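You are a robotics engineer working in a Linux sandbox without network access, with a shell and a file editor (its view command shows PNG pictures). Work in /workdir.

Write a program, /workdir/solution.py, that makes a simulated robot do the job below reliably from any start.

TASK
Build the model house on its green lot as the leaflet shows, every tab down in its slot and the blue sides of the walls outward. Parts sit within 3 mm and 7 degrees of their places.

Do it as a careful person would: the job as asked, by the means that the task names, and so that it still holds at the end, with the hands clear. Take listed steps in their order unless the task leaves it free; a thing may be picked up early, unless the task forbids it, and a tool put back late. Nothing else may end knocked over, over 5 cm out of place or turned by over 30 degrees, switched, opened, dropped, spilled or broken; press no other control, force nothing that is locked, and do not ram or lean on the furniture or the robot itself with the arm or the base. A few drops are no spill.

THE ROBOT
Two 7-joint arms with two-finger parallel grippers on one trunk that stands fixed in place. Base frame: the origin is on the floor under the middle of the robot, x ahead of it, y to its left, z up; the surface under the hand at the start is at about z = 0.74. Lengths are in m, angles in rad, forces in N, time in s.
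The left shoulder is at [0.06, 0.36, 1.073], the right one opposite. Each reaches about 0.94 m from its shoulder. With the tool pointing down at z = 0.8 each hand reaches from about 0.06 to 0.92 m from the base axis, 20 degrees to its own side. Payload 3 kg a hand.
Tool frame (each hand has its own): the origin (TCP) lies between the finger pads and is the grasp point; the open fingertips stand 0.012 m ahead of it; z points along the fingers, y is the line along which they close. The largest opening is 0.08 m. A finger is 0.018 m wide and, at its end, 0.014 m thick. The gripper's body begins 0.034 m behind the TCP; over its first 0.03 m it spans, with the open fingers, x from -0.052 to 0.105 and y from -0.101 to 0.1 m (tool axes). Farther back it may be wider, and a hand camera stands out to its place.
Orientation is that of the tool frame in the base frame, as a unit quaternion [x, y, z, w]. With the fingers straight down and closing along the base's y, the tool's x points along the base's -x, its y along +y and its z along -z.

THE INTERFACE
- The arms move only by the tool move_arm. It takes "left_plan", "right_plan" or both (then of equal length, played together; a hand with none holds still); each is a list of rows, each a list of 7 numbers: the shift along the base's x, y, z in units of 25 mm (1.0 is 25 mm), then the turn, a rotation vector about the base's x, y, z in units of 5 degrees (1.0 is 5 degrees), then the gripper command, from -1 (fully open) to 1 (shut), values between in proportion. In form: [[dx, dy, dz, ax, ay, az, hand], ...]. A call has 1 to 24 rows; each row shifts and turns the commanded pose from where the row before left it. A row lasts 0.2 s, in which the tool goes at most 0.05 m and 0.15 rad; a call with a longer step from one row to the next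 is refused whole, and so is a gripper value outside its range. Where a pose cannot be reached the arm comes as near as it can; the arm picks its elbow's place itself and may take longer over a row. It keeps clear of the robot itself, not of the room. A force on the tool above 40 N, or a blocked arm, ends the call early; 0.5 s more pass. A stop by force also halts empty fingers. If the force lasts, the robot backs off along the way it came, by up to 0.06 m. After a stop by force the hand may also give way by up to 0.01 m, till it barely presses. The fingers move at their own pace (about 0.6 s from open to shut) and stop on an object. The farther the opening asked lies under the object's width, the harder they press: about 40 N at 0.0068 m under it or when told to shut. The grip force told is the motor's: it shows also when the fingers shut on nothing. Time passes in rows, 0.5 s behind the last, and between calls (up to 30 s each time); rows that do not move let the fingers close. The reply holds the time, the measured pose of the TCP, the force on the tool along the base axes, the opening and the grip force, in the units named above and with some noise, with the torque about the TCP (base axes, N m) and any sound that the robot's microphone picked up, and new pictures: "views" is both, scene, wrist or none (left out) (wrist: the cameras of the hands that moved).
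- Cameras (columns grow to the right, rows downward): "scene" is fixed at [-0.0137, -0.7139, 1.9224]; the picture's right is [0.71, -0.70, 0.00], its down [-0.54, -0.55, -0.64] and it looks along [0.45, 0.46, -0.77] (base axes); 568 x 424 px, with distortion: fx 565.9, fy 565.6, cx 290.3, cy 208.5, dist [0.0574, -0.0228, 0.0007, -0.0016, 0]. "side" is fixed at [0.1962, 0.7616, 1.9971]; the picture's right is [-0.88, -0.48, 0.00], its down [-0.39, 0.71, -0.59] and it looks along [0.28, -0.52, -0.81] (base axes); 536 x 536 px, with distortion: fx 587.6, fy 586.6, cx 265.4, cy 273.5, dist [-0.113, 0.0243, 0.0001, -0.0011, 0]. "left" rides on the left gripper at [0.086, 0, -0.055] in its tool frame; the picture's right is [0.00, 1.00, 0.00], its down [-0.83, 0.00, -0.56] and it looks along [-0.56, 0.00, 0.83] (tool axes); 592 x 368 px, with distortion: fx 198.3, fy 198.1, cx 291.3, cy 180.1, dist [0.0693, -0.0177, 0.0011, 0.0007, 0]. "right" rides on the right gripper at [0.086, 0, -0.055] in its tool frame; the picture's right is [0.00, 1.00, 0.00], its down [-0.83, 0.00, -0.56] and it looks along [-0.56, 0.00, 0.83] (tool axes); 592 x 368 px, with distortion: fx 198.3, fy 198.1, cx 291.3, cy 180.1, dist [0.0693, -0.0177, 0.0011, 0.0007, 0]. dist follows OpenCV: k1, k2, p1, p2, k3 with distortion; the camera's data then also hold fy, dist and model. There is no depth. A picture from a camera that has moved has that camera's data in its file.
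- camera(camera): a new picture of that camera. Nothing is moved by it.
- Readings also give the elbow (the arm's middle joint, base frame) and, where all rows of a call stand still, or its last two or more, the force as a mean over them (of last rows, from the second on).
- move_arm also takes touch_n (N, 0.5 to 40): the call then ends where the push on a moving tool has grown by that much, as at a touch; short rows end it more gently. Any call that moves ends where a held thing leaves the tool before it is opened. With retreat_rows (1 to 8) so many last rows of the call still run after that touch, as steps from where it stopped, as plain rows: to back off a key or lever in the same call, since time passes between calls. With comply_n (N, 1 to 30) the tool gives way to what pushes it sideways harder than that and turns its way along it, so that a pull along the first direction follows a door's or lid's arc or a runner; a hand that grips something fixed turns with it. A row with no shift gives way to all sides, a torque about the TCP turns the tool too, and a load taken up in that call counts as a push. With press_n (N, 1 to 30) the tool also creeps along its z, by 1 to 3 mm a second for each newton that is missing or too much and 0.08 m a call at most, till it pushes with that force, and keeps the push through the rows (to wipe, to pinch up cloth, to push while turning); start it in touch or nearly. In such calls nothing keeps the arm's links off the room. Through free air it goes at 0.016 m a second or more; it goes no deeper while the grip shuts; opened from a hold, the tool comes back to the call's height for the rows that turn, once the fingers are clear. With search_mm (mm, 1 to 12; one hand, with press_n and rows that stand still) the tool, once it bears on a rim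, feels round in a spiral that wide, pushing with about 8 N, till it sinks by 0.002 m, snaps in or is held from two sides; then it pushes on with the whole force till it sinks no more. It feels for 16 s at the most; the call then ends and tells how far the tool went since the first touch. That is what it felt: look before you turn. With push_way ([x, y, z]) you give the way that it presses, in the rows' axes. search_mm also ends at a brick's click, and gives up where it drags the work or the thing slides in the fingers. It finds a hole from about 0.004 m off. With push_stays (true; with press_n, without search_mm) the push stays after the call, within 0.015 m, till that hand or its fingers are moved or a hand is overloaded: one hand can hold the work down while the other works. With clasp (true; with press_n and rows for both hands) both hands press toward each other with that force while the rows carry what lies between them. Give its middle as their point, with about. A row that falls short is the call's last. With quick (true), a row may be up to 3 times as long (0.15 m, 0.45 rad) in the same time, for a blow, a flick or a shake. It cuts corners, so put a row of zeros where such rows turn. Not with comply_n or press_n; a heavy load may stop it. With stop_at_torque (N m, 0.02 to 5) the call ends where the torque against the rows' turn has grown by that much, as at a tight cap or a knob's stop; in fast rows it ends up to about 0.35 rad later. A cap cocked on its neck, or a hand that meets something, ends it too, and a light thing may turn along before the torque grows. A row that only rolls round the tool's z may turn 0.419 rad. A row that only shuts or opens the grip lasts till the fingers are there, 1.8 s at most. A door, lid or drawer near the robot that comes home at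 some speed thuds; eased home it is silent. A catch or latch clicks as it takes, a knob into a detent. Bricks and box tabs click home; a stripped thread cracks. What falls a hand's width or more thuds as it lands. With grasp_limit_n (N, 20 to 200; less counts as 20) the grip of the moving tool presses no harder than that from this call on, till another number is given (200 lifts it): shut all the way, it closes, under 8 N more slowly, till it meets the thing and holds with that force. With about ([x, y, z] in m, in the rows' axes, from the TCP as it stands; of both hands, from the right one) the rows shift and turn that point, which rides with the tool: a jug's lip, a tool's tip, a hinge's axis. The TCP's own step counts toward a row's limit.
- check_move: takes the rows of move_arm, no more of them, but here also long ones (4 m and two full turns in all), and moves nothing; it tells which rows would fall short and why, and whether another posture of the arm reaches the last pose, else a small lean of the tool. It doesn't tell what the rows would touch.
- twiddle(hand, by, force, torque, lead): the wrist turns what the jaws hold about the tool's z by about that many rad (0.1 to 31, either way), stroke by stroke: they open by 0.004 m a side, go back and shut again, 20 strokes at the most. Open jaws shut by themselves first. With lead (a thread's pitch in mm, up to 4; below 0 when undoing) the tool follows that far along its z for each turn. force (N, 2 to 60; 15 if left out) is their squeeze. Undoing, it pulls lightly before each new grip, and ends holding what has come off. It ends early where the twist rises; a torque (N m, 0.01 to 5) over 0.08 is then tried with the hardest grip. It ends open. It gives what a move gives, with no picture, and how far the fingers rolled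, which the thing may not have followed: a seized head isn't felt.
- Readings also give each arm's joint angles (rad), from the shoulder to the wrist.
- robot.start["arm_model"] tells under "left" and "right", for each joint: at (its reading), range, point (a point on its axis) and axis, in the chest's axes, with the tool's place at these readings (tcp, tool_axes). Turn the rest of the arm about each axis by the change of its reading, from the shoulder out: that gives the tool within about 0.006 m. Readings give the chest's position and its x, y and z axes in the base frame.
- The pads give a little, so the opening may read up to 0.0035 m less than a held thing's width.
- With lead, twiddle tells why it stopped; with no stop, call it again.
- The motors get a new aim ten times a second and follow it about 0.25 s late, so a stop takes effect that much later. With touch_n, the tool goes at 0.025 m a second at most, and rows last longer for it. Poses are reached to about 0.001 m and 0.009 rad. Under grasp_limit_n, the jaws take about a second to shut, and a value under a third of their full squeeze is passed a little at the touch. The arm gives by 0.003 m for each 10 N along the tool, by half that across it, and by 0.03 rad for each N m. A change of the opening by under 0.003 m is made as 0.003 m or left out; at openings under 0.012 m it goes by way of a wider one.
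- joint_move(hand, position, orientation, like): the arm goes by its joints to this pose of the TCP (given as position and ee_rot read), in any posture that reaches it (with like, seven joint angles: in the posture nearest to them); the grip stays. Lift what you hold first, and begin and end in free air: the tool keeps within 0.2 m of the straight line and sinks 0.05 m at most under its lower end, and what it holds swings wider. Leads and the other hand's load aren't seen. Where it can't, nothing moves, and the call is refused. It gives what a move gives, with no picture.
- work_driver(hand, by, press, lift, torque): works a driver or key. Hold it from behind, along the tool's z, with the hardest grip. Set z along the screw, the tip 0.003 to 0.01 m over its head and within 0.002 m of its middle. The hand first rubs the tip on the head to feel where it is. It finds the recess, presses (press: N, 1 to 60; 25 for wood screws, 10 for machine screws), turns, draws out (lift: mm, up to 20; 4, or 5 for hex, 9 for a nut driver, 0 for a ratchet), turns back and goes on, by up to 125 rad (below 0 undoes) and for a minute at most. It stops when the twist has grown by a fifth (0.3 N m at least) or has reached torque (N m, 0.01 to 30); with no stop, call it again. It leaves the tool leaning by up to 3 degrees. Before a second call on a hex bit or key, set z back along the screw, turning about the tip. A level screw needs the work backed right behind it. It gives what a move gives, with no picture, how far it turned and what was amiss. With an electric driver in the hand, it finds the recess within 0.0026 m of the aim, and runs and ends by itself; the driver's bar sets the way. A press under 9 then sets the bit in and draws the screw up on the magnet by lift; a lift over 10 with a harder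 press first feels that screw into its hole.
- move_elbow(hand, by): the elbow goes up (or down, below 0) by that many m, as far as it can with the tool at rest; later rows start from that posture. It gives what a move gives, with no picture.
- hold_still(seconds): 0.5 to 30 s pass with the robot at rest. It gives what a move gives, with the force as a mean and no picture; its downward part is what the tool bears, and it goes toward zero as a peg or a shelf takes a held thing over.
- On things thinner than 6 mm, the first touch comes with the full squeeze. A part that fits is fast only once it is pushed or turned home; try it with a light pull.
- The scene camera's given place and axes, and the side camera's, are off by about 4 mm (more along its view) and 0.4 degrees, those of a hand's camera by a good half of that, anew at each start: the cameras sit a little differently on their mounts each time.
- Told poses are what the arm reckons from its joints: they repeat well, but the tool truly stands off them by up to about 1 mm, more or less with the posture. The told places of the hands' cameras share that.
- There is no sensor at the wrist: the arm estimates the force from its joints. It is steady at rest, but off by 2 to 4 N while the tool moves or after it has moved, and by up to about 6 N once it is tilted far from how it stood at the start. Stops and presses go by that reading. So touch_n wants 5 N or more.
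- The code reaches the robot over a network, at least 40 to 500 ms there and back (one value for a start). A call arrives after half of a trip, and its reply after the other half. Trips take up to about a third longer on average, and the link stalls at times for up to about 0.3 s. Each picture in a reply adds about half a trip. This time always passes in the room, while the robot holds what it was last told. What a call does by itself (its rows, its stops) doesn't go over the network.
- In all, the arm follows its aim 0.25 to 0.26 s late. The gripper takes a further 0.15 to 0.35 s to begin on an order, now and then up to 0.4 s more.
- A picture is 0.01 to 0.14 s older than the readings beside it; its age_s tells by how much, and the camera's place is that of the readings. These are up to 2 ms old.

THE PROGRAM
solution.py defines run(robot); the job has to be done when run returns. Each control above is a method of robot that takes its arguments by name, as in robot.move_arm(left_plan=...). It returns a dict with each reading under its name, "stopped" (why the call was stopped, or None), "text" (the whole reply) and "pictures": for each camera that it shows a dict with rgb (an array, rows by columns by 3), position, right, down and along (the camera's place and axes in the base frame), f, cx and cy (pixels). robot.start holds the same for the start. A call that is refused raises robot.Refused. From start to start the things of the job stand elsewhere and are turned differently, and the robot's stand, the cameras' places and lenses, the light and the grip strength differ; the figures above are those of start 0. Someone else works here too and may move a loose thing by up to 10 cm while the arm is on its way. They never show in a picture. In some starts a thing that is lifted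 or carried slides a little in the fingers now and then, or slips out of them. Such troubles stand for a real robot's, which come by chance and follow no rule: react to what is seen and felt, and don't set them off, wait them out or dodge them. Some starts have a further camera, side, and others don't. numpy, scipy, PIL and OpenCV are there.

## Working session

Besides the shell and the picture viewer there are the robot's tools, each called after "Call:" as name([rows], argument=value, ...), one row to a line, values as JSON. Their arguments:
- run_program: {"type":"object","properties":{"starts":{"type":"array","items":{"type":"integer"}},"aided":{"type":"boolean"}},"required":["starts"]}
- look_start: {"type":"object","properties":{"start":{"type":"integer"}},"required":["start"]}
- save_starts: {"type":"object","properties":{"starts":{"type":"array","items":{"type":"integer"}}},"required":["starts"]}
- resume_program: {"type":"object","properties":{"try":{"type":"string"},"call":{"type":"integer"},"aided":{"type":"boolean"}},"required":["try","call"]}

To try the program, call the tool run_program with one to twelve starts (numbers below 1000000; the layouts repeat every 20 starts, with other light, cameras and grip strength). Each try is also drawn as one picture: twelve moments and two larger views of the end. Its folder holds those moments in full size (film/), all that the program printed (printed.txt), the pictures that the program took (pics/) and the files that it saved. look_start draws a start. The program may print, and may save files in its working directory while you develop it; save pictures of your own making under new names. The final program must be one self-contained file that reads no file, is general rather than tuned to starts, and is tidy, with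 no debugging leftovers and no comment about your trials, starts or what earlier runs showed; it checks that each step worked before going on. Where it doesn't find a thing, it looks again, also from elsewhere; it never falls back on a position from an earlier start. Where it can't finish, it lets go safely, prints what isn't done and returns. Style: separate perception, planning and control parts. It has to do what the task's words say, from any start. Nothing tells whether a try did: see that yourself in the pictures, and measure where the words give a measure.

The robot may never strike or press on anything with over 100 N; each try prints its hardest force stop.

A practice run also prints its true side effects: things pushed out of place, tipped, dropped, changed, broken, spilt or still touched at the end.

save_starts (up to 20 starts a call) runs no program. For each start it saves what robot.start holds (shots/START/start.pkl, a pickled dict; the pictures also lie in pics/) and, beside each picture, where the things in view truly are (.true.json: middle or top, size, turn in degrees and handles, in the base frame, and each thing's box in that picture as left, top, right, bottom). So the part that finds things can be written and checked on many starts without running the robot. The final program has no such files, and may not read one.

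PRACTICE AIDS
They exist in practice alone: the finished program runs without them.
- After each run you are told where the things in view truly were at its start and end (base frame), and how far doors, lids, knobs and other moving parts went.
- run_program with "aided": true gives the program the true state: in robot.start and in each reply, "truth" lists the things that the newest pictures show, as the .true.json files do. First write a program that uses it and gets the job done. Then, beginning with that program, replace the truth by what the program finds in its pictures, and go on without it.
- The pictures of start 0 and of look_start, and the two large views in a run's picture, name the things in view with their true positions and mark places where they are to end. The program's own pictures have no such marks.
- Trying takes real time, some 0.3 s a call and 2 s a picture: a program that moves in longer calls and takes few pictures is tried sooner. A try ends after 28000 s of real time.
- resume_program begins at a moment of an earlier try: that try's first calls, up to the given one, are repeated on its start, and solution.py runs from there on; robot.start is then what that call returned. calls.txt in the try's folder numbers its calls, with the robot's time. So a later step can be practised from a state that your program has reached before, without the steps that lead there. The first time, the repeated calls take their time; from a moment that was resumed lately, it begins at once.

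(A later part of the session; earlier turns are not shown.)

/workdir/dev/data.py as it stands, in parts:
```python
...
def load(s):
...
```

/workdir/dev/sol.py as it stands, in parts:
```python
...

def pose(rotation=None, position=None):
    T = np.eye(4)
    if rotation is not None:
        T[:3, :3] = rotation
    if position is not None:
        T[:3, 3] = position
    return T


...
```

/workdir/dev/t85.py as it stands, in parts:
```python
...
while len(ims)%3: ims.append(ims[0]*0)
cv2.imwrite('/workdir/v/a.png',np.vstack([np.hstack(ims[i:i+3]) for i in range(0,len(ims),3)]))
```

Call:
run_program(starts=[240,241,242,243,244,245,246,247,248,249])

```text
start 240: the program ran to its end; ended at 1140 s after 496 calls; force stops 0; side effects: none; picture: runs/038_start240/film.png
truly, at the start (base frame, m): model lot middle [0.566, 0.073, 0.751], turned 12.0 degrees; notched hall wall middle [0.737, 0.303, 0.778], turned 21.0 degrees; cross wall middle [0.724, 0.335, 0.778], turned 21.0 degrees; cross wall middle [0.712, 0.366, 0.778], turned 21.0 degrees; window wall middle [0.7, 0.398, 0.779], turned 21.0 degrees; door wall middle [0.687, 0.43, 0.779], turned 21.0 degrees; gable wall middle [0.675, 0.461, 0.793], turned 21.0 degrees; gable wall middle [0.663, 0.493, 0.793], turned 21.0 degrees; picket fence middle [0.65, 0.525, 0.764], turned 21.0 degrees; model chimney middle [0.565, -0.16, 0.804], turned -90.0 degrees; model porch middle [0.75, -0.354, 0.766], turned 148.0 degrees; model cypress middle [0.515, -0.456, 0.753], turned -166.0 degrees; model cypress middle [0.651, -0.486, 0.753], turned 153.0 degrees; model cherry tree middle [0.412, -0.135, 0.774], turned -26.0 degrees; model yard sign middle [0.711, -0.412, 0.768], turned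 180.0 degrees; model roof middle [0.731, -0.217, 0.764], turned 6.0 degrees
truly, at the end (base frame, m): model lot middle [0.566, 0.073, 0.751], turned 12.0 degrees; notched hall wall middle [0.55, 0.101, 0.783], turned 12.0 degrees; cross wall middle [0.519, 0.094, 0.783], turned -78.0 degrees; cross wall middle [0.581, 0.107, 0.783], turned -78.0 degrees; window wall middle [0.54, 0.151, 0.785], turned -168.0 degrees; door wall middle [0.561, 0.05, 0.785], turned 12.0 degrees; gable wall middle [0.465, 0.083, 0.798], turned -78.0 degrees; gable wall middle [0.635, 0.118, 0.798], turned 101.0 degrees; picket fence middle [0.613, -0.009, 0.769], turned -168.0 degrees; model chimney middle [0.649, 0.121, 0.809], turned -169.0 degrees; model porch middle [0.529, 0.027, 0.78], turned -168.0 degrees; model cypress middle [0.436, 0.069, 0.801], turned 111.0 degrees; model cypress middle [0.426, 0.116, 0.801], turned 127.0 degrees; model cherry tree middle [0.695, 0.038, 0.787], turned 43.0 degrees; model yard sign middle [0.472, -0.019, 0.781], turned 12.0 degrees; model roof middle [0.55, 0.1, 0.836], turned 12.0 degrees
the house is built

start 241: the program ran to its end; ended at 1448 s after 628 calls; force stops 0; side effects: none; picture: runs/038_start241/film.png
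truly, at the start (base frame, m): model lot middle [0.676, 0.004, 0.751], turned -81.0 degrees; notched hall wall middle [0.612, 0.215, 0.778], turned -6.0 degrees; cross wall middle [0.615, 0.249, 0.778], turned -6.0 degrees; cross wall middle [0.619, 0.283, 0.778], turned -6.0 degrees; window wall middle [0.622, 0.317, 0.779], turned -6.0 degrees; door wall middle [0.626, 0.35, 0.779], turned -6.0 degrees; gable wall middle [0.629, 0.384, 0.793], turned -6.0 degrees; gable wall middle [0.633, 0.418, 0.793], turned -6.0 degrees; picket fence middle [0.636, 0.452, 0.764], turned -6.0 degrees; model chimney middle [0.588, -0.211, 0.804], turned -94.0 degrees; model porch middle [0.792, -0.51, 0.766], turned -103.0 degrees; model cypress middle [0.468, -0.096, 0.753], turned -25.0 degrees; model cypress middle [0.655, -0.281, 0.753], turned 121.0 degrees; model cherry tree middle [0.471, -0.261, 0.774], turned -151.0 degrees; model yard sign middle [0.49, -0.453, 0.768], turned -26.0 degrees; model roof middle [0.765, -0.298, 0.764], turned -106.0 degrees
truly, at the end (base frame, m): model lot middle [0.676, 0.004, 0.751], turned -81.0 degrees; notched hall wall middle [0.704, 0.019, 0.783], turned -81.0 degrees; cross wall middle [0.699, 0.05, 0.783], turned 9.0 degrees; cross wall middle [0.71, -0.012, 0.783], turned -171.0 degrees; window wall middle [0.756, 0.028, 0.785], turned 99.0 degrees; door wall middle [0.653, 0.011, 0.785], turned -80.0 degrees; gable wall middle [0.69, 0.105, 0.798], turned -171.0 degrees; gable wall middle [0.719, -0.067, 0.798], turned 9.0 degrees; picket fence middle [0.592, -0.04, 0.769], turned -81.0 degrees; model chimney middle [0.721, -0.08, 0.809], turned -81.0 degrees; model porch middle [0.632, 0.043, 0.78], turned -81.0 degrees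; model cypress middle [0.677, 0.134, 0.801], turned 5.0 degrees; model cypress middle [0.725, 0.142, 0.801], turned -175.0 degrees; model cherry tree middle [0.637, -0.124, 0.787], turned -164.0 degrees; model yard sign middle [0.587, 0.102, 0.781], turned -81.0 degrees; model roof middle [0.705, 0.019, 0.836], turned -81.0 degrees
setback: the cross wall slipped out of the fingers
setback: there was no room to take the cross wall
setback: there was no room to take the cross wall
setback: there was no room to take the cross wall
setback: there was no room to take the cross wall
the house is built

start 242: the program ran to its end; ended at 1802 s after 695 calls; force stops 0; side effects: none; picture: runs/038_start242/film.png
truly, at the start (base frame, m): model lot middle [0.674, 0.111, 0.751], turned 162.0 degrees; notched hall wall middle [0.687, 0.354, 0.778], turned -8.0 degrees; cross wall middle [0.692, 0.388, 0.778], turned -8.0 degrees; cross wall middle [0.696, 0.421, 0.778], turned -8.0 degrees; window wall middle [0.701, 0.455, 0.779], turned -8.0 degrees; door wall middle [0.706, 0.489, 0.779], turned -8.0 degrees; gable wall middle [0.711, 0.522, 0.793], turned -8.0 degrees; gable wall middle [0.715, 0.556, 0.793], turned -8.0 degrees; picket fence middle [0.72, 0.59, 0.764], turned -8.0 degrees; model chimney middle [0.615, -0.11, 0.804], turned -90.0 degrees; model porch middle [0.538, -0.411, 0.766], turned 90.0 degrees; model cypress middle [0.693, -0.156, 0.756], turned -93.0 degrees; model cypress middle [0.545, -0.308, 0.754], turned -112.0 degrees; model cherry tree middle [0.517, -0.18, 0.774], turned 148.0 degrees; model yard sign middle [0.726, -0.385, 0.768], turned 56.0 degrees; model roof middle [0.775, -0.214, 0.764], turned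 -86.0 degrees
truly, at the end (base frame, m): model lot middle [0.674, 0.111, 0.751], turned 162.0 degrees; notched hall wall middle [0.675, 0.079, 0.783], turned -18.0 degrees; cross wall middle [0.705, 0.069, 0.783], turned -108.0 degrees; cross wall middle [0.644, 0.089, 0.783], turned -108.0 degrees; window wall middle [0.659, 0.03, 0.785], turned -18.0 degrees; door wall middle [0.691, 0.128, 0.785], turned 162.0 degrees; gable wall middle [0.757, 0.052, 0.798], turned 72.0 degrees; gable wall middle [0.592, 0.106, 0.798], turned -108.0 degrees; picket fence middle [0.673, 0.206, 0.769], turned -18.0 degrees; model chimney middle [0.579, 0.11, 0.809], turned -18.0 degrees; model porch middle [0.729, 0.133, 0.78], turned 162.0 degrees; model cypress middle [0.775, 0.005, 0.801], turned 58.0 degrees; model cypress middle [0.79, 0.051, 0.801], turned 61.0 degrees; model cherry tree middle [0.579, 0.204, 0.787], turned 154.0 degrees; model yard sign middle [0.802, 0.145, 0.781], turned 162.0 degrees; model roof middle [0.675, 0.079, 0.836], turned 162.0 degrees
setback: the porch has to be taken anew
setback: the sign has to be taken anew
setback: the fence is not seen to be seated
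setback: the fence is not seen where it was
setback: there was no room to take the fence
setback: there was no room to take the fence
setback: there was no room to take the fence
setback: there was no room to take the fence
setback: there was no room to take the fence
setback: there was no room to take the fence
setback: there was no room to take the fence
setback: there was no room to take the fence
setback: there was no room to take the fence
the house is built

start 243: the program ran to its end; ended at 1070 s after 525 calls; force stops 0; side effects: none; picture: runs/038_start243/film.png
truly, at the start (base frame, m): model lot middle [0.558, 0.047, 0.751], turned 152.0 degrees; notched hall wall middle [0.72, 0.277, 0.778], turned 18.0 degrees; cross wall middle [0.709, 0.309, 0.778], turned 18.0 degrees; cross wall middle [0.699, 0.341, 0.778], turned 18.0 degrees; window wall middle [0.688, 0.374, 0.779], turned 18.0 degrees; door wall middle [0.677, 0.406, 0.779], turned 18.0 degrees; gable wall middle [0.667, 0.438, 0.793], turned 18.0 degrees; gable wall middle [0.656, 0.471, 0.793], turned 18.0 degrees; picket fence middle [0.645, 0.503, 0.764], turned 18.0 degrees; model chimney middle [0.665, -0.16, 0.804], turned -90.0 degrees; model porch middle [0.79, -0.086, 0.766], turned -15.0 degrees; model cypress middle [0.606, -0.343, 0.753], turned 28.0 degrees; model cypress middle [0.585, -0.278, 0.753], turned -100.0 degrees; model cherry tree middle [0.549, -0.164, 0.774], turned 122.0 degrees; model yard sign middle [0.789, -0.139, 0.768], turned 111.0 degrees; model roof middle [0.837, -0.311, 0.764], turned 88.0 degrees
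truly, at the end (base frame, m): model lot middle [0.558, 0.047, 0.751], turned 152.0 degrees; notched hall wall middle [0.553, 0.016, 0.783], turned -28.0 degrees; cross wall middle [0.581, 0.0, 0.783], turned -118.0 degrees; cross wall middle [0.525, 0.031, 0.783], turned -118.0 degrees; window wall middle [0.528, -0.03, 0.785], turned -28.0 degrees; door wall middle [0.577, 0.061, 0.785], turned 152.0 degrees; gable wall middle [0.629, -0.026, 0.798], turned 62.0 degrees; gable wall middle [0.476, 0.057, 0.798], turned -118.0 degrees; picket fence middle [0.574, 0.14, 0.769], turned -28.0 degrees; model chimney middle [0.464, 0.064, 0.809], turned 152.0 degrees; model porch middle [0.616, 0.059, 0.78], turned -29.0 degrees; model cypress middle [0.66, -0.034, 0.801], turned -82.0 degrees; model cypress middle [0.638, -0.076, 0.801], turned -3.0 degrees; model cherry tree middle [0.481, 0.156, 0.787], turned 132.0 degrees; model yard sign middle [0.69, 0.057, 0.781], turned 151.0 degrees; model roof middle [0.553, 0.015, 0.836], turned 151.0 degrees
setback: the fence does not go in as it is held
the house is built

start 244: the program ran to its end; ended at 1118 s after 527 calls; force stops 0; side effects: none; picture: runs/038_start244/film.png
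truly, at the start (base frame, m): model lot middle [0.622, 0.037, 0.751], turned -176.0 degrees; notched hall wall middle [0.547, 0.268, 0.778], turned 8.0 degrees; cross wall middle [0.542, 0.301, 0.778], turned 8.0 degrees; cross wall middle [0.538, 0.335, 0.778], turned 8.0 degrees; window wall middle [0.533, 0.369, 0.779], turned 8.0 degrees; door wall middle [0.528, 0.402, 0.779], turned 8.0 degrees; gable wall middle [0.523, 0.436, 0.793], turned 8.0 degrees; gable wall middle [0.518, 0.47, 0.793], turned 8.0 degrees; picket fence middle [0.514, 0.503, 0.764], turned 8.0 degrees; model chimney middle [0.574, -0.145, 0.804], turned -89.0 degrees; model porch middle [0.757, -0.114, 0.766], turned 163.0 degrees; model cypress middle [0.617, -0.508, 0.753], turned 136.0 degrees; model cypress middle [0.479, -0.253, 0.753], turned 75.0 degrees; model cherry tree middle [0.396, -0.487, 0.774], turned 61.0 degrees; model yard sign middle [0.402, -0.372, 0.768], turned 39.0 degrees; model roof middle [0.778, -0.3, 0.764], turned 76.0 degrees
truly, at the end (base frame, m): model lot middle [0.622, 0.037, 0.751], turned -176.0 degrees; notched hall wall middle [0.634, 0.008, 0.783], turned 4.0 degrees; cross wall middle [0.666, 0.01, 0.783], turned -86.0 degrees; cross wall middle [0.602, 0.006, 0.783], turned -86.0 degrees; window wall middle [0.638, -0.044, 0.785], turned 4.0 degrees; door wall middle [0.631, 0.06, 0.785], turned -176.0 degrees; gable wall middle [0.721, 0.014, 0.798], turned 94.0 degrees; gable wall middle [0.547, 0.002, 0.798], turned -86.0 degrees; picket fence middle [0.588, 0.125, 0.774], turned 4.0 degrees; model chimney middle [0.534, 0.001, 0.809], turned -176.0 degrees; model porch middle [0.665, 0.078, 0.78], turned -176.0 degrees; model cypress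 middle [0.755, -0.024, 0.801], turned 105.0 degrees; model cypress middle [0.752, 0.024, 0.801], turned 106.0 degrees; model cherry tree middle [0.499, 0.089, 0.787], turned -169.0 degrees; model yard sign middle [0.728, 0.117, 0.781], turned -176.0 degrees; model roof middle [0.634, 0.008, 0.836], turned -176.0 degrees
setback: the fence is not seen to be seated
the house is built

start 245: the program ran to its end; ended at 1295 s after 564 calls; force stops 0; side effects: none; picture: runs/038_start245/film.png
truly, at the start (base frame, m): model lot middle [0.683, 0.022, 0.751], turned 169.0 degrees; notched hall wall middle [0.771, 0.275, 0.778], turned 3.0 degrees; cross wall middle [0.769, 0.309, 0.778], turned 3.0 degrees; cross wall middle [0.767, 0.343, 0.778], turned 3.0 degrees; window wall middle [0.765, 0.377, 0.779], turned 3.0 degrees; door wall middle [0.764, 0.411, 0.779], turned 3.0 degrees; gable wall middle [0.762, 0.445, 0.793], turned 3.0 degrees; gable wall middle [0.76, 0.479, 0.793], turned 3.0 degrees; picket fence middle [0.758, 0.512, 0.764], turned 3.0 degrees; model chimney middle [0.639, -0.156, 0.804], turned -86.0 degrees; model porch middle [0.572, -0.348, 0.766], turned -27.0 degrees; model cypress middle [0.586, -0.431, 0.754], turned -70.0 degrees; model cypress middle [0.598, -0.284, 0.753], turned -12.0 degrees; model cherry tree middle [0.825, -0.455, 0.774], turned 72.0 degrees; model yard sign middle [0.662, -0.5, 0.768], turned 58.0 degrees; model roof middle [0.852, -0.28, 0.764], turned -161.0 degrees
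truly, at the end (base frame, m): model lot middle [0.683, 0.022, 0.751], turned 169.0 degrees; notched hall wall middle [0.687, -0.009, 0.783], turned -11.0 degrees; cross wall middle [0.719, -0.016, 0.783], turned -101.0 degrees; cross wall middle [0.656, -0.003, 0.783], turned -101.0 degrees; window wall middle [0.677, -0.06, 0.785], turned -11.0 degrees; door wall middle [0.697, 0.042, 0.785], turned 169.0 degrees; gable wall middle [0.772, -0.026, 0.798], turned 79.0 degrees; gable wall middle [0.602, 0.008, 0.798], turned -101.0 degrees; picket fence middle [0.671, 0.116, 0.769], turned -11.0 degrees; model chimney middle [0.589, 0.01, 0.809], turned 169.0 degrees; model porch middle [0.734, 0.051, 0.78], turned -11.0 degrees; model cypress middle [0.804, -0.024, 0.801], turned 117.0 degrees; model cypress middle [0.795, -0.072, 0.801], turned 52.0 degrees; model cherry tree middle [0.577, 0.104, 0.787], turned 171.0 degrees; model yard sign middle [0.806, 0.071, 0.781], turned 169.0 degrees; model roof middle [0.687, -0.009, 0.836], turned 169.0 degrees
setback: the sign has to be taken anew
the house is built

start 246: the program ran to its end; ended at 1167 s after 505 calls; force stops 0; side effects: none; picture: runs/038_start246/film.png
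truly, at the start (base frame, m): model lot middle [0.69, -0.1, 0.751], turned -90.0 degrees; notched hall wall middle [0.641, 0.108, 0.778], turned -11.0 degrees; cross wall middle [0.648, 0.141, 0.778], turned -11.0 degrees; cross wall middle [0.654, 0.175, 0.778], turned -11.0 degrees; window wall middle [0.661, 0.208, 0.779], turned -11.0 degrees; door wall middle [0.667, 0.241, 0.779], turned -11.0 degrees; gable wall middle [0.674, 0.275, 0.793], turned -11.0 degrees; gable wall middle [0.68, 0.308, 0.793], turned -11.0 degrees; picket fence middle [0.687, 0.341, 0.764], turned -11.0 degrees; model chimney middle [0.615, -0.31, 0.804], turned -90.0 degrees; model porch middle [0.49, -0.487, 0.766], turned 144.0 degrees; model cypress middle [0.849, -0.196, 0.753], turned 63.0 degrees; model cypress middle [0.549, -0.323, 0.753], turned 0.0 degrees; model cherry tree middle [0.514, -0.607, 0.774], turned -94.0 degrees; model yard sign middle [0.654, -0.45, 0.768], turned 90.0 degrees; model roof middle [0.78, -0.432, 0.764], turned -110.0 degrees
truly, at the end (base frame, m): model lot middle [0.69, -0.1, 0.751], turned -90.0 degrees; notched hall wall middle [0.72, -0.09, 0.783], turned -90.0 degrees; cross wall middle [0.72, -0.058, 0.783], turned -180.0 degrees; cross wall middle [0.72, -0.122, 0.783], turned -180.0 degrees; window wall middle [0.772, -0.09, 0.785], turned 90.0 degrees; door wall middle [0.668, -0.09, 0.785], turned -90.0 degrees; gable wall middle [0.72, -0.003, 0.798], turned -180.0 degrees; gable wall middle [0.72, -0.177, 0.798], turned 0.0 degrees; picket fence middle [0.6, -0.13, 0.769], turned -90.0 degrees; model chimney middle [0.72, -0.191, 0.809], turned -90.0 degrees; model porch middle [0.652, -0.055, 0.78], turned 90.0 degrees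; model cypress middle [0.712, 0.028, 0.801], turned 161.0 degrees; model cypress middle [0.76, 0.028, 0.801], turned -121.0 degrees; model cherry tree middle [0.63, -0.22, 0.787], turned -76.0 degrees; model yard sign middle [0.618, 0.011, 0.781], turned -90.0 degrees; model roof middle [0.72, -0.09, 0.836], turned -90.0 degrees
the house is built

start 247: the program ran to its end; ended at 1192 s after 549 calls; force stops 0; side effects: none; picture: runs/038_start247/film.png
truly, at the start (base frame, m): model lot middle [0.624, 0.121, 0.751], turned -177.0 degrees; notched hall wall middle [0.605, 0.316, 0.778], turned -18.0 degrees; cross wall middle [0.616, 0.349, 0.778], turned -18.0 degrees; cross wall middle [0.626, 0.381, 0.778], turned -18.0 degrees; window wall middle [0.637, 0.413, 0.779], turned -18.0 degrees; door wall middle [0.647, 0.446, 0.779], turned -18.0 degrees; gable wall middle [0.658, 0.478, 0.793], turned -18.0 degrees; gable wall middle [0.668, 0.51, 0.793], turned -18.0 degrees; picket fence middle [0.679, 0.543, 0.764], turned -18.0 degrees; model chimney middle [0.615, -0.11, 0.804], turned -90.0 degrees; model porch middle [0.585, -0.047, 0.766], turned 82.0 degrees; model cypress middle [0.736, -0.376, 0.753], turned -127.0 degrees; model cypress middle [0.676, -0.061, 0.753], turned 157.0 degrees; model cherry tree middle [0.649, -0.493, 0.774], turned 55.0 degrees; model yard sign middle [0.515, -0.203, 0.768], turned -157.0 degrees; model roof middle [0.757, -0.215, 0.764], turned -112.0 degrees
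truly, at the end (base frame, m): model lot middle [0.624, 0.121, 0.751], turned -177.0 degrees; notched hall wall middle [0.636, 0.092, 0.783], turned 3.0 degrees; cross wall middle [0.667, 0.094, 0.783], turned -87.0 degrees; cross wall middle [0.604, 0.09, 0.783], turned -87.0 degrees; window wall middle [0.638, 0.04, 0.785], turned 3.0 degrees; door wall middle [0.633, 0.144, 0.785], turned -177.0 degrees; gable wall middle [0.722, 0.096, 0.798], turned 93.0 degrees; gable wall middle [0.548, 0.088, 0.798], turned -87.0 degrees; picket fence middle [0.59, 0.21, 0.769], turned 3.0 degrees; model chimney middle [0.535, 0.087, 0.809], turned 3.0 degrees; model porch middle [0.667, 0.161, 0.78], turned 3.0 degrees; model cypress middle [0.753, 0.106, 0.801], turned -77.0 degrees; model cypress middle [0.755, 0.058, 0.801], turned 74.0 degrees; model cherry tree middle [0.501, 0.176, 0.787], turned 35.0 degrees; model yard sign middle [0.732, 0.199, 0.781], turned -177.0 degrees; model roof middle [0.635, 0.092, 0.836], turned -177.0 degrees
setback: the window wall slipped out of the fingers
setback: the roof is not seen where it was
the house is built

start 248: the program ran to its end; ended at 1501 s after 606 calls; force stops 0; side effects: none; picture: runs/038_start248/film.png
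truly, at the start (base frame, m): model lot middle [0.692, -0.043, 0.751], turned -93.0 degrees; notched hall wall middle [0.691, 0.176, 0.778], turned 8.0 degrees; cross wall middle [0.686, 0.21, 0.778], turned 8.0 degrees; cross wall middle [0.681, 0.243, 0.778], turned 8.0 degrees; window wall middle [0.676, 0.277, 0.779], turned 8.0 degrees; door wall middle [0.671, 0.311, 0.779], turned 8.0 degrees; gable wall middle [0.666, 0.344, 0.793], turned 8.0 degrees; gable wall middle [0.661, 0.378, 0.793], turned 8.0 degrees; picket fence middle [0.656, 0.411, 0.764], turned 8.0 degrees; model chimney middle [0.686, -0.243, 0.804], turned -90.0 degrees; model porch middle [0.558, -0.27, 0.766], turned -105.0 degrees; model cypress middle [0.911, -0.27, 0.754], turned 106.0 degrees; model cypress middle [0.541, -0.096, 0.753], turned -128.0 degrees; model cherry tree middle [0.539, -0.506, 0.774], turned 174.0 degrees; model yard sign middle [0.528, -0.364, 0.768], turned 83.0 degrees; model roof middle [0.818, -0.344, 0.764], turned -85.0 degrees
truly, at the end (base frame, m): model lot middle [0.692, -0.043, 0.751], turned -93.0 degrees; notched hall wall middle [0.722, -0.034, 0.783], turned -93.0 degrees; cross wall middle [0.724, -0.002, 0.783], turned 177.0 degrees; cross wall middle [0.721, -0.066, 0.783], turned 177.0 degrees; window wall middle [0.774, -0.036, 0.785], turned 87.0 degrees; door wall middle [0.67, -0.032, 0.785], turned -93.0 degrees; gable wall middle [0.727, 0.053, 0.798], turned 177.0 degrees; gable wall middle [0.718, -0.121, 0.798], turned -3.0 degrees; picket fence middle [0.601, -0.069, 0.769], turned -93.0 degrees; model chimney middle [0.718, -0.135, 0.809], turned -92.0 degrees; model porch middle [0.656, 0.004, 0.78], turned -92.0 degrees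; model cypress middle [0.768, 0.081, 0.801], turned -11.0 degrees; model cypress middle [0.72, 0.084, 0.801], turned -10.0 degrees; model cherry tree middle [0.627, -0.16, 0.787], turned -127.0 degrees; model yard sign middle [0.625, 0.071, 0.781], turned -93.0 degrees; model roof middle [0.722, -0.035, 0.836], turned -93.0 degrees
setback: the hall wall slipped out of the fingers
setback: the window wall or the lot has shifted
setback: the fence slipped out of the fingers
the house is built

start 249: the program ran to its end; ended at 1250 s after 502 calls; force stops 0; side effects: none; picture: runs/038_start249/film.png
truly, at the start (base frame, m): model lot middle [0.656, -0.013, 0.751], turned 176.0 degrees; notched hall wall middle [0.826, 0.194, 0.778], turned 11.0 degrees; cross wall middle [0.819, 0.227, 0.778], turned 11.0 degrees; cross wall middle [0.813, 0.26, 0.778], turned 11.0 degrees; window wall middle [0.806, 0.294, 0.779], turned 11.0 degrees; door wall middle [0.8, 0.327, 0.779], turned 11.0 degrees; gable wall middle [0.793, 0.361, 0.793], turned 11.0 degrees; gable wall middle [0.787, 0.394, 0.793], turned 11.0 degrees; picket fence middle [0.781, 0.427, 0.764], turned 11.0 degrees; model chimney middle [0.675, -0.28, 0.804], turned -91.0 degrees; model porch middle [0.785, -0.288, 0.766], turned -46.0 degrees; model cypress middle [0.666, -0.593, 0.753], turned -129.0 degrees; model cypress middle [0.632, -0.232, 0.753], turned -27.0 degrees; model cherry tree middle [0.76, -0.218, 0.774], turned 17.0 degrees; model yard sign middle [0.514, -0.527, 0.768], turned -83.0 degrees; model roof middle [0.863, -0.42, 0.764], turned 169.0 degrees
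truly, at the end (base frame, m): model lot middle [0.656, -0.013, 0.751], turned 176.0 degrees; notched hall wall middle [0.664, -0.043, 0.783], turned 177.0 degrees; window wall middle [0.661, -0.095, 0.785], turned -4.0 degrees; door wall middle [0.667, 0.009, 0.785], turned 176.0 degrees; gable wall middle [0.751, -0.049, 0.798], turned 86.0 degrees; gable wall middle [0.577, -0.037, 0.798], turned -94.0 degrees; picket fence middle [0.632, 0.079, 0.769], turned -4.0 degrees; model chimney middle [0.564, -0.037, 0.809], turned 176.0 degrees; model porch middle [0.703, 0.022, 0.78], turned -4.0 degrees; model cypress middle [0.783, -0.042, 0.801], turned -38.0 degrees; model cypress middle [0.779, -0.091, 0.801], turned -52.0 degrees; model cherry tree middle [0.54, 0.055, 0.787], turned 103.0 degrees; model yard sign middle [0.771, 0.052, 0.781], turned 176.0 degrees; model roof middle [0.664, -0.043, 0.836], turned 176.0 degrees
the house is built
```

```bash
cd /workdir; cat dev/ends.py; ls runs/038_start244 runs/038_start244/film; ls runs/038_start244/pics | grep png | tail -22 | tr '\n' ' '; echo; awk '$1>=478' runs/038_start244/calls.txt | awk '{printf "%s:%s:%s ", $1, $2, substr($4,1,3)}'
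```

```text
"""ends.py FILE: measures pasted 'truly, at the end' lines against the places on the lot"""
import re,sys,numpy as np
import sol
Z=dict(hall=.783,cross=.783,window=.785,door=.785,gable=.798,fence=.769,chimney=.809,porch=.780,cypress=.801,cherry=.787,sign=.781,roof=.836)
for line in open(sys.argv[1]):
    tag,rest=line.split(':',1)
    it=[(n.strip(),np.array(eval(p)),float(a)) for n,p,a in re.findall(r'([a-z ]+) middle (\[[^\]]*\]), turned (\S+) deg',rest)]
    lot=next(i for i in it if 'lot' in i[0]); L=sol.flat_pose(*lot[1][:2],0,np.radians(lot[2]))
    rows=[];miss=[]
    for kind,at,_ in sol.LEAFLET_STEPS:
        key=kind.name.split()[0]; want=sol.apply(L@at,kind.body.middle); yaw=np.degrees(np.arctan2((L@at)[1,0],(L@at)[0,0]))
        c=[i for i in it if key in i[0] and np.linalg.norm(i[1][:2]-want[:2])<.02]
        if not c: miss.append(key); continue
        n,p,a=c[0]; per=360/len(kind.twins)
        rows.append((np.linalg.norm(p[:2]-want[:2])*1e3,abs(p[2]-Z[key])*1e3,0 if kind.is_round else abs((a-yaw+per/2)%per-per/2),key))
    w=[max(rows,key=lambda r:r[k]) for k in range(3)]
    print(tag,'parts',len(rows),'aside %.1f (%s)'%(w[0][0],w[0][3]),'height %.0f'%w[1][1],'turn %.0f'%w[2][2],'unlisted',miss)
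runs/038_start244:
calls.txt
film
film.png
pics
printed.txt
solution.py

runs/038_start244/film:
00_0s.png
01_70s.png
02_96s.png
03_145s.png
04_204s.png
05_262s.png
06_364s.png
07_453s.png
08_624s.png
09_860s.png
10_955s.png
11_1118s.png
526_left.png 527_right.png 530_left.png 531_right.png 533_left.png 534_right.png 536_left.png 537_right.png 540_left.png 541_right.png 544_left.png 545_right.png 548_right.png 550_right.png 555_left.png 557_left.png 560_left.png 568_left.png 570_left.png 572_left.png 574_left.png 577_left.png 
478:1013.4:mov 479:1013.4:cam 480:1013.6:cam 481:1017.1:mov 482:1017.2:cam 483:1017.3:cam 484:1019.7:mov 485:1019.8:cam 486:1020.0:cam 487:1024.3:mov 488:1027.3:mov 489:1027.4:cam 490:1027.5:cam 491:1029.2:mov 492:1031.2:mov 493:1031.2:cam 494:1031.4:cam 495:1035.5:mov 496:1036.9:mov 497:1037.0:cam 498:1041.1:mov 499:1041.2:cam 500:1046.9:mov 501:1048.3:mov 502:1049.9:mov 503:1053.9:mov 504:1054.0:cam 505:1058.7:mov 506:1058.8:cam 507:1062.5:mov 508:1062.6:cam 509:1071.2:mov 510:1073.2:mov 511:1077.7:mov 512:1078.9:mov 513:1080.0:mov 514:1081.3:mov 515:1083.7:mov 516:1083.8:cam 517:1088.6:mov 518:1088.7:cam 519:1094.4:mov 520:1094.5:cam 521:1098.3:mov 522:1098.3:cam 523:1100.9:mov 524:1102.3:mov 525:1102.4:cam 526:1116.5:mov 527:1118.2:mov 
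```

View /workdir/runs/038_start244/film.png

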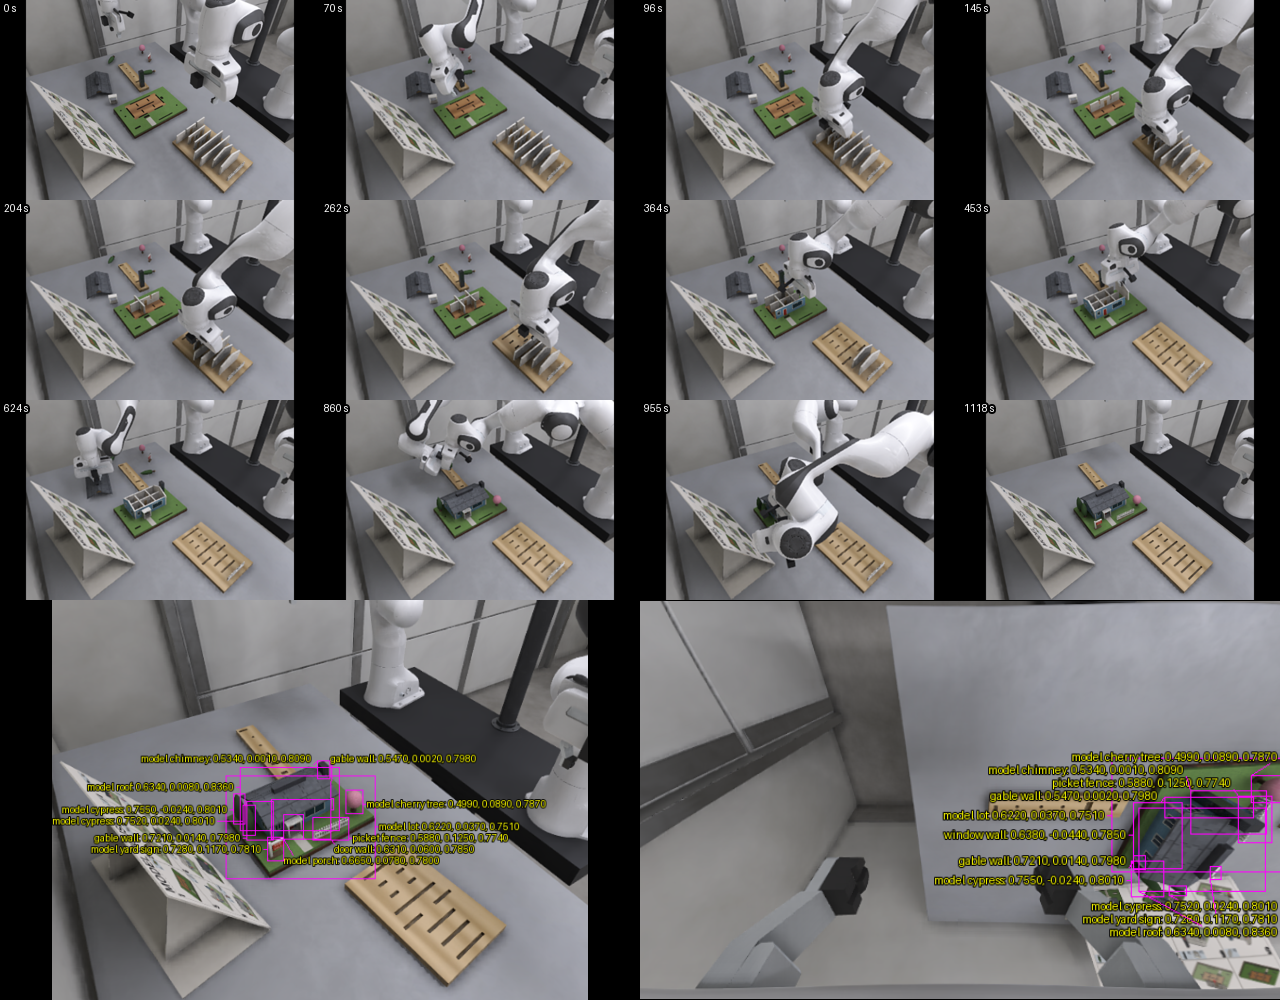

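```bash
cd /workdir; cat > dev/crop.py <<'EOF'
"""crop.py RUN x,y,z half cols n...: pictures cropped round a point"""
import cv2,numpy as np,sys,glob,json
run=sys.argv[1]; P=np.array(eval(sys.argv[2])); half=float(sys.argv[3]); cols=int(sys.argv[4]); ims=[]
for n in sys.argv[5:]:
    f=sorted(glob.glob(f'/workdir/runs/{run}*/pics/{n}_*.png'))[0]; j=json.load(open(f[:-3]+'json')); im=cv2.imread(f)
    q=np.array([j['right'],j['down'],j['along']])@(P-j['position']); x=q[:2]/q[2]; r2=x@x; d=j.get('dist',[0,0]); x=x*(1+d[0]*r2+d[1]*r2*r2)
    c=x*j['f']+(j['cx'],j['cy']); s=160/(half*j['f']/q[2])
    im=cv2.warpAffine(im,np.array([[-s,0,160+s*c[0]],[0,-s,110+s*c[1]]]),(320,220),flags=cv2.INTER_CUBIC); cv2.putText(im,n,(5,20),0,0.6,(0,255,255),2); ims.append(im)
while len(ims)%cols: ims.append(ims[0]*0)
cv2.imwrite('/workdir/v/a.png',np.vstack([np.hstack(ims[i:i+cols]) for i in range(0,len(ims),cols)]))
EOF
python dev/crop.py 038_start244 0.587,0.125,0.772 0.075 4 533 534 536 537 540 541 544 545 548 550 555 557 560 568 570 572 574 577
```

```text
(no output)
```

View /workdir/v/a.png

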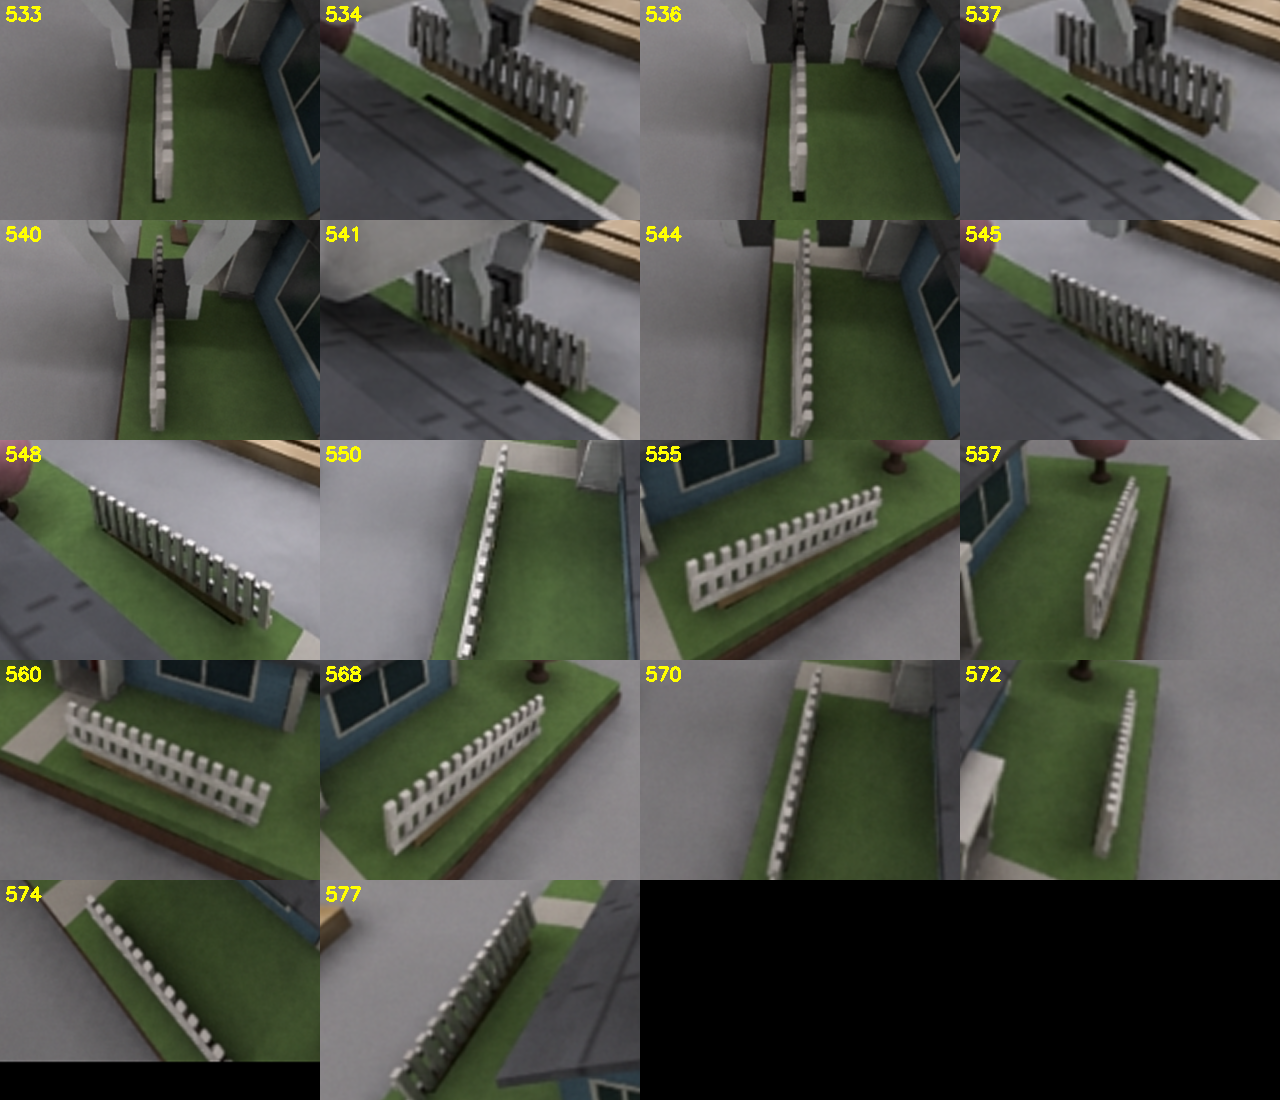

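```bash
cd /workdir; sed -n '/^def judge/,/^class Relief/p' src/c_perception.py; sed -n '/^def edge_matches/,/^class Freedom/p' src/c_perception.py | head -5; sed -n 268,388p src/c_perception.py;  grep -n "^def slot_freedom" -A3 src/c_perception.py; grep -n "^def held_freedom" -A4 src/c_perception.py; sed -n '/^def misfit/,/^def /p' src/*.py; grep -n "TAB_DEPTH =\|^LEANS\|^def tab" -A2 src/b_kit.py
```

```text
def judge(thing, views):
    """How well the thing at its pose explains the views, whose backdrops must leave it out."""
    (score,), (covered,) = colour_scores(thing.kind, thing.pose[None], views, None)
    length = found = 0
    for view in views:
        edges = match_edges(view, thing, view.backdrop.copy().draw([thing], view.camera), 2)
        if edges is not None:
            length += (edges.weight / edges.blur).sum()
            found += (edges.weight / edges.blur) @ (edges.sure * np.exp(-0.5 * (edges.miss / edges.blur) ** 2))
    colour, edges = score / max(covered, 1), found / max(length, 1)
    return SimpleNamespace(score=max(score + 0.5 * covered, 0) * edges ** 2, covered=covered, colour=colour,
                           edges=edges, matched=found, plausible=edges > 0.35 and colour > 1.2,
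                           good=edges > 0.57 and colour > (0.1 if edges > 0.72 else 0.5) and covered > 100)


class Relief:


def colour_scores(kind, poses, views, samples):
    """For each pose: the evidence summed over the pixels the thing would cover, and their number."""
    skin = kind.skin
    points, normals, paints = skin.point[:samples], skin.normal[:samples], skin.paint[:samples]
    scores, covered = np.zeros((2, len(poses)))
    for view in views:
        relative = (inverse(view.camera) @ poses).astype(np.float32)
        axes, origins = relative[:, :3, :3], relative[:, None, :3, 3]
        local = points @ axes.transpose(0, 2, 1) + origins
        eyes = -(origins @ axes)[:, 0]
        facing = eyes @ normals.T - (points * normals).sum(1)
        seen = skin.seen[((eyes - kind.body.middle) @ SIGHT_LINES.T).argmax(1), :samples]
        gain, in_sight = view.evidence(local, paints)
        area = np.maximum(facing, 0) * (seen & in_sight) / np.maximum(local[..., 2], 0.02) ** 3
        area *= view.focal ** 2 * skin.area / len(points)
        scores += (gain * area).sum(1)
        covered += area.sum(1)
    return scores, covered


def match_edges(view, thing, canvas, reach):
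    """Look across each edge of the thing that is in sight for the edge in the picture, up to `reach` px off."""
    edge, relative = thing.kind.outline, inverse(view.camera) @ thing.pose
    to_eye = inverse(relative)[:3, 3] - edge.point
    contour = (to_eye * edge.beyond).sum(1) <= 0
    local = apply(relative, edge.point)
    live = np.flatnonzero(((to_eye * edge.normal).sum(1) > 0) & (contour | ~edge.rounded) & (local[:, 2] > 0.02))
    local = local[live]
    pixels = view.pixels(local)
    stroke = view.pixels(local + edge.tangent[live] @ relative[:3, :3].T * edge.length[live, None]) - pixels
    outward = unit(stroke[:, ::-1] * (-1, 1))
    inner, outer = view.index(pixels - 1.0 * outward), view.index(pixels + 2.0 * outward)
    nearness = np.maximum(canvas.nearness.take(inner), canvas.nearness.take(outer))
    clear = (nearness * (local[:, 2] - 6 * MM) < 1) & (canvas.paint.take(inner) == edge.paint[live])
    live, local, pixels, outward, outer = live[clear], local[clear], pixels[clear], outward[clear], outer[clear]
    if not len(live):
        return None
    offsets = np.arange(-reach - 1, reach + 1.01, 0.5)
    places = (pixels[:, None] + offsets[:, None] * outward[:, None]).astype(np.float32)
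    profile = cv2.remap(view.rgb, places, None, cv2.INTER_LINEAR) * np.exp(-view.table_colour)
    slope = profile[:, 3:] + profile[:, 2:-1] - profile[:, 1:-2] - profile[:, :-3]
    offsets = (offsets[3:] + offsets[:-3]) / 2
    contrast = PAINT_TONES[canvas.paint.take(outer)] - PAINT_TONES[edge.paint[live]]
    strength = np.maximum((slope * unit(contrast)[:, None]).sum(2), 0.6 * np.linalg.norm(slope, axis=2))
    before, peak, after = strength[:, :-2], strength[:, 1:-1], strength[:, 2:]
    merit = np.where((peak >= before) & (peak > after), np.sqrt(peak), 0) * np.exp(-0.7 * (offsets[1:-1] / reach) ** 2)
    best = np.arange(len(live)), merit.argmax(1)
    miss = offsets[1:-1][best[1]] + 0.25 * (before - after)[best] / np.minimum((before + after - 2 * peak)[best], -1e-6)
    push = np.c_[outward, -(outward * local[:, :2]).sum(1) / local[:, 2]] * (view.focal / local[:, 2:])
    return SimpleNamespace(
        point=apply(view.camera, local), push=push @ view.camera[:3, :3].T, miss=np.clip(miss, -reach, reach),
        sure=np.clip(peak[best] / (0.11 * np.sqrt(profile.mean((1, 2)) + 0.05)) - 0.3, 0, 1) * (merit[best] > 0),
        blur=np.hypot(0.7, 0.5 * MM * view.focal / local[:, 2]),
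        weight=np.linalg.norm(stroke[clear], axis=1) * np.where(contour[live], 1, 0.5)
        * np.where(contrast.any(1), 1, 0.4))


class Freedom:
    """A small unknown motion in a given frame, and how far it is expected to go (mm, degrees)."""

    def __init__(self, frame, shifts, turns):
        self.frame, self.step = frame, np.zeros(6)
        self.spread = np.r_[np.broadcast_to(shifts, 3) * MM, np.broadcast_to(turns, 3) * DEG]

    @property
    def motion(self):
        return shift(self.step[:3]) @ turn(self.step[3:])

    def moved(self, T):
        return self.frame @ self.motion @ inverse(self.frame) @ T


def leverage(frame, edges):
    """How each matched edge moves in the picture with a small motion in this frame."""
    return np.c_[edges.push @ frame[:3, :3], np.cross(edges.point - frame[:3, 3], edges.push) @ frame[:3, :3]]


def adjust(fits, views, reaches=(4, 3, 2, 2), slacks=None, mounts=None):
    """Fit things to the edges in the views, whose backdrops must leave them out.

    fits, slacks and mounts give a Freedom for each thing, view and eye that may move.
    """
    slacks, mounts = slacks or {}, mounts or {}
    freedoms = [*fits.values(), *slacks.values(), *mounts.values()]
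    columns = {id(freedom): slice(6 * k, 6 * k + 6) for k, freedom in enumerate(freedoms)}
    stiffness = np.concatenate([freedom.spread for freedom in freedoms]) ** -2.0
    starts = {thing: thing.pose for thing in fits}
    starts.update({view: view.slack for view in slacks})
    starts.update({eye: eye.mount for eye in mounts})
    for reach in reaches:
        rows, misses, weights = [np.zeros((0, len(stiffness)))], [[]], [[]]
        for view in views:
            canvas = view.backdrop.copy().draw(fits, view.camera)
            for thing, freedom in fits.items():
                edges = match_edges(view, thing, canvas, reach)
                if edges is None:
                    continue
                row = np.zeros((len(edges.miss), len(stiffness)))
                row[:, columns[id(freedom)]] = leverage(freedom.frame @ freedom.motion, edges)
                for wobble in (slacks.get(view), mounts.get(view.eye)):
                    if wobble:
                        row[:, columns[id(wobble)]] = -leverage(view.camera, edges)
                rows.append(row)
                misses.append(edges.miss)
                weights.append(0.05 * edges.sure * edges.weight / edges.blur ** 4)
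        rows, misses, weights = np.vstack(rows), np.concatenate(misses), np.concatenate(weights)
        steps, change = np.concatenate([freedom.step for freedom in freedoms]), np.zeros(len(stiffness))
        for tolerance in (0.6 * reach, 0.4 * reach, 0.25 * reach):
            weighted = rows.T * (weights / (1 + ((misses - rows @ change) / tolerance) ** 2))
            change = np.linalg.solve(weighted @ rows + np.diag(stiffness), weighted @ misses - stiffness * steps)
        for freedom in freedoms:
            freedom.step = freedom.step + change[columns[id(freedom)]]
        for thing, freedom in fits.items():
            thing.pose = freedom.moved(starts[thing])
        for view, freedom in slacks.items():
            view.slack = starts[view] @ freedom.motion
        for eye, freedom in mounts.items():
            eye.mount = starts[eye] @ freedom.motion

529:def slot_freedom(at):
530-    return Freedom(at, (0.7, 0.7, 2), (1, 1.5, 1))
531-
532-
525:def held_freedom(kind, tool):
526-    return Freedom(tool, (2, 0.5, 2), (2, 3, 2) if kind.is_round else (0.5, 3, 0.5))
527-
528-
529-def slot_freedom(at):
def misfit(part, seat):
    """How far a part is from its seat: aside, above it at its highest, and turned."""
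    seat = nearest_twin(part.kind, seat, part.pose)
    offsets = apply(part.pose, part.kind.body.corners) - apply(seat, part.kind.body.corners)
    return SimpleNamespace(aside=np.linalg.norm((part.pose - seat)[:2, 3]), rise=(part.pose - seat)[2, 3],
                           worst=np.linalg.norm(offsets, axis=1).max(), turned=angle_between(part.pose, seat))


def place(x, y, yaw=0, z=0):
12:TAB_DEPTH = 8 * MM
13:LEANS = [turn(EX, lean * DEG) @ shift(0, 0, 3.5 * MM) for lean in (7, 10)]
14-
15-
--
173:def tab(x, length, width):
174-    spans = [((x - length / 2 + inset, x + length / 2 - inset), width / 2 - inset, z)
175-             for inset, z in ((0, (-6.8, 0)), (1, (-8, -8)))]
```

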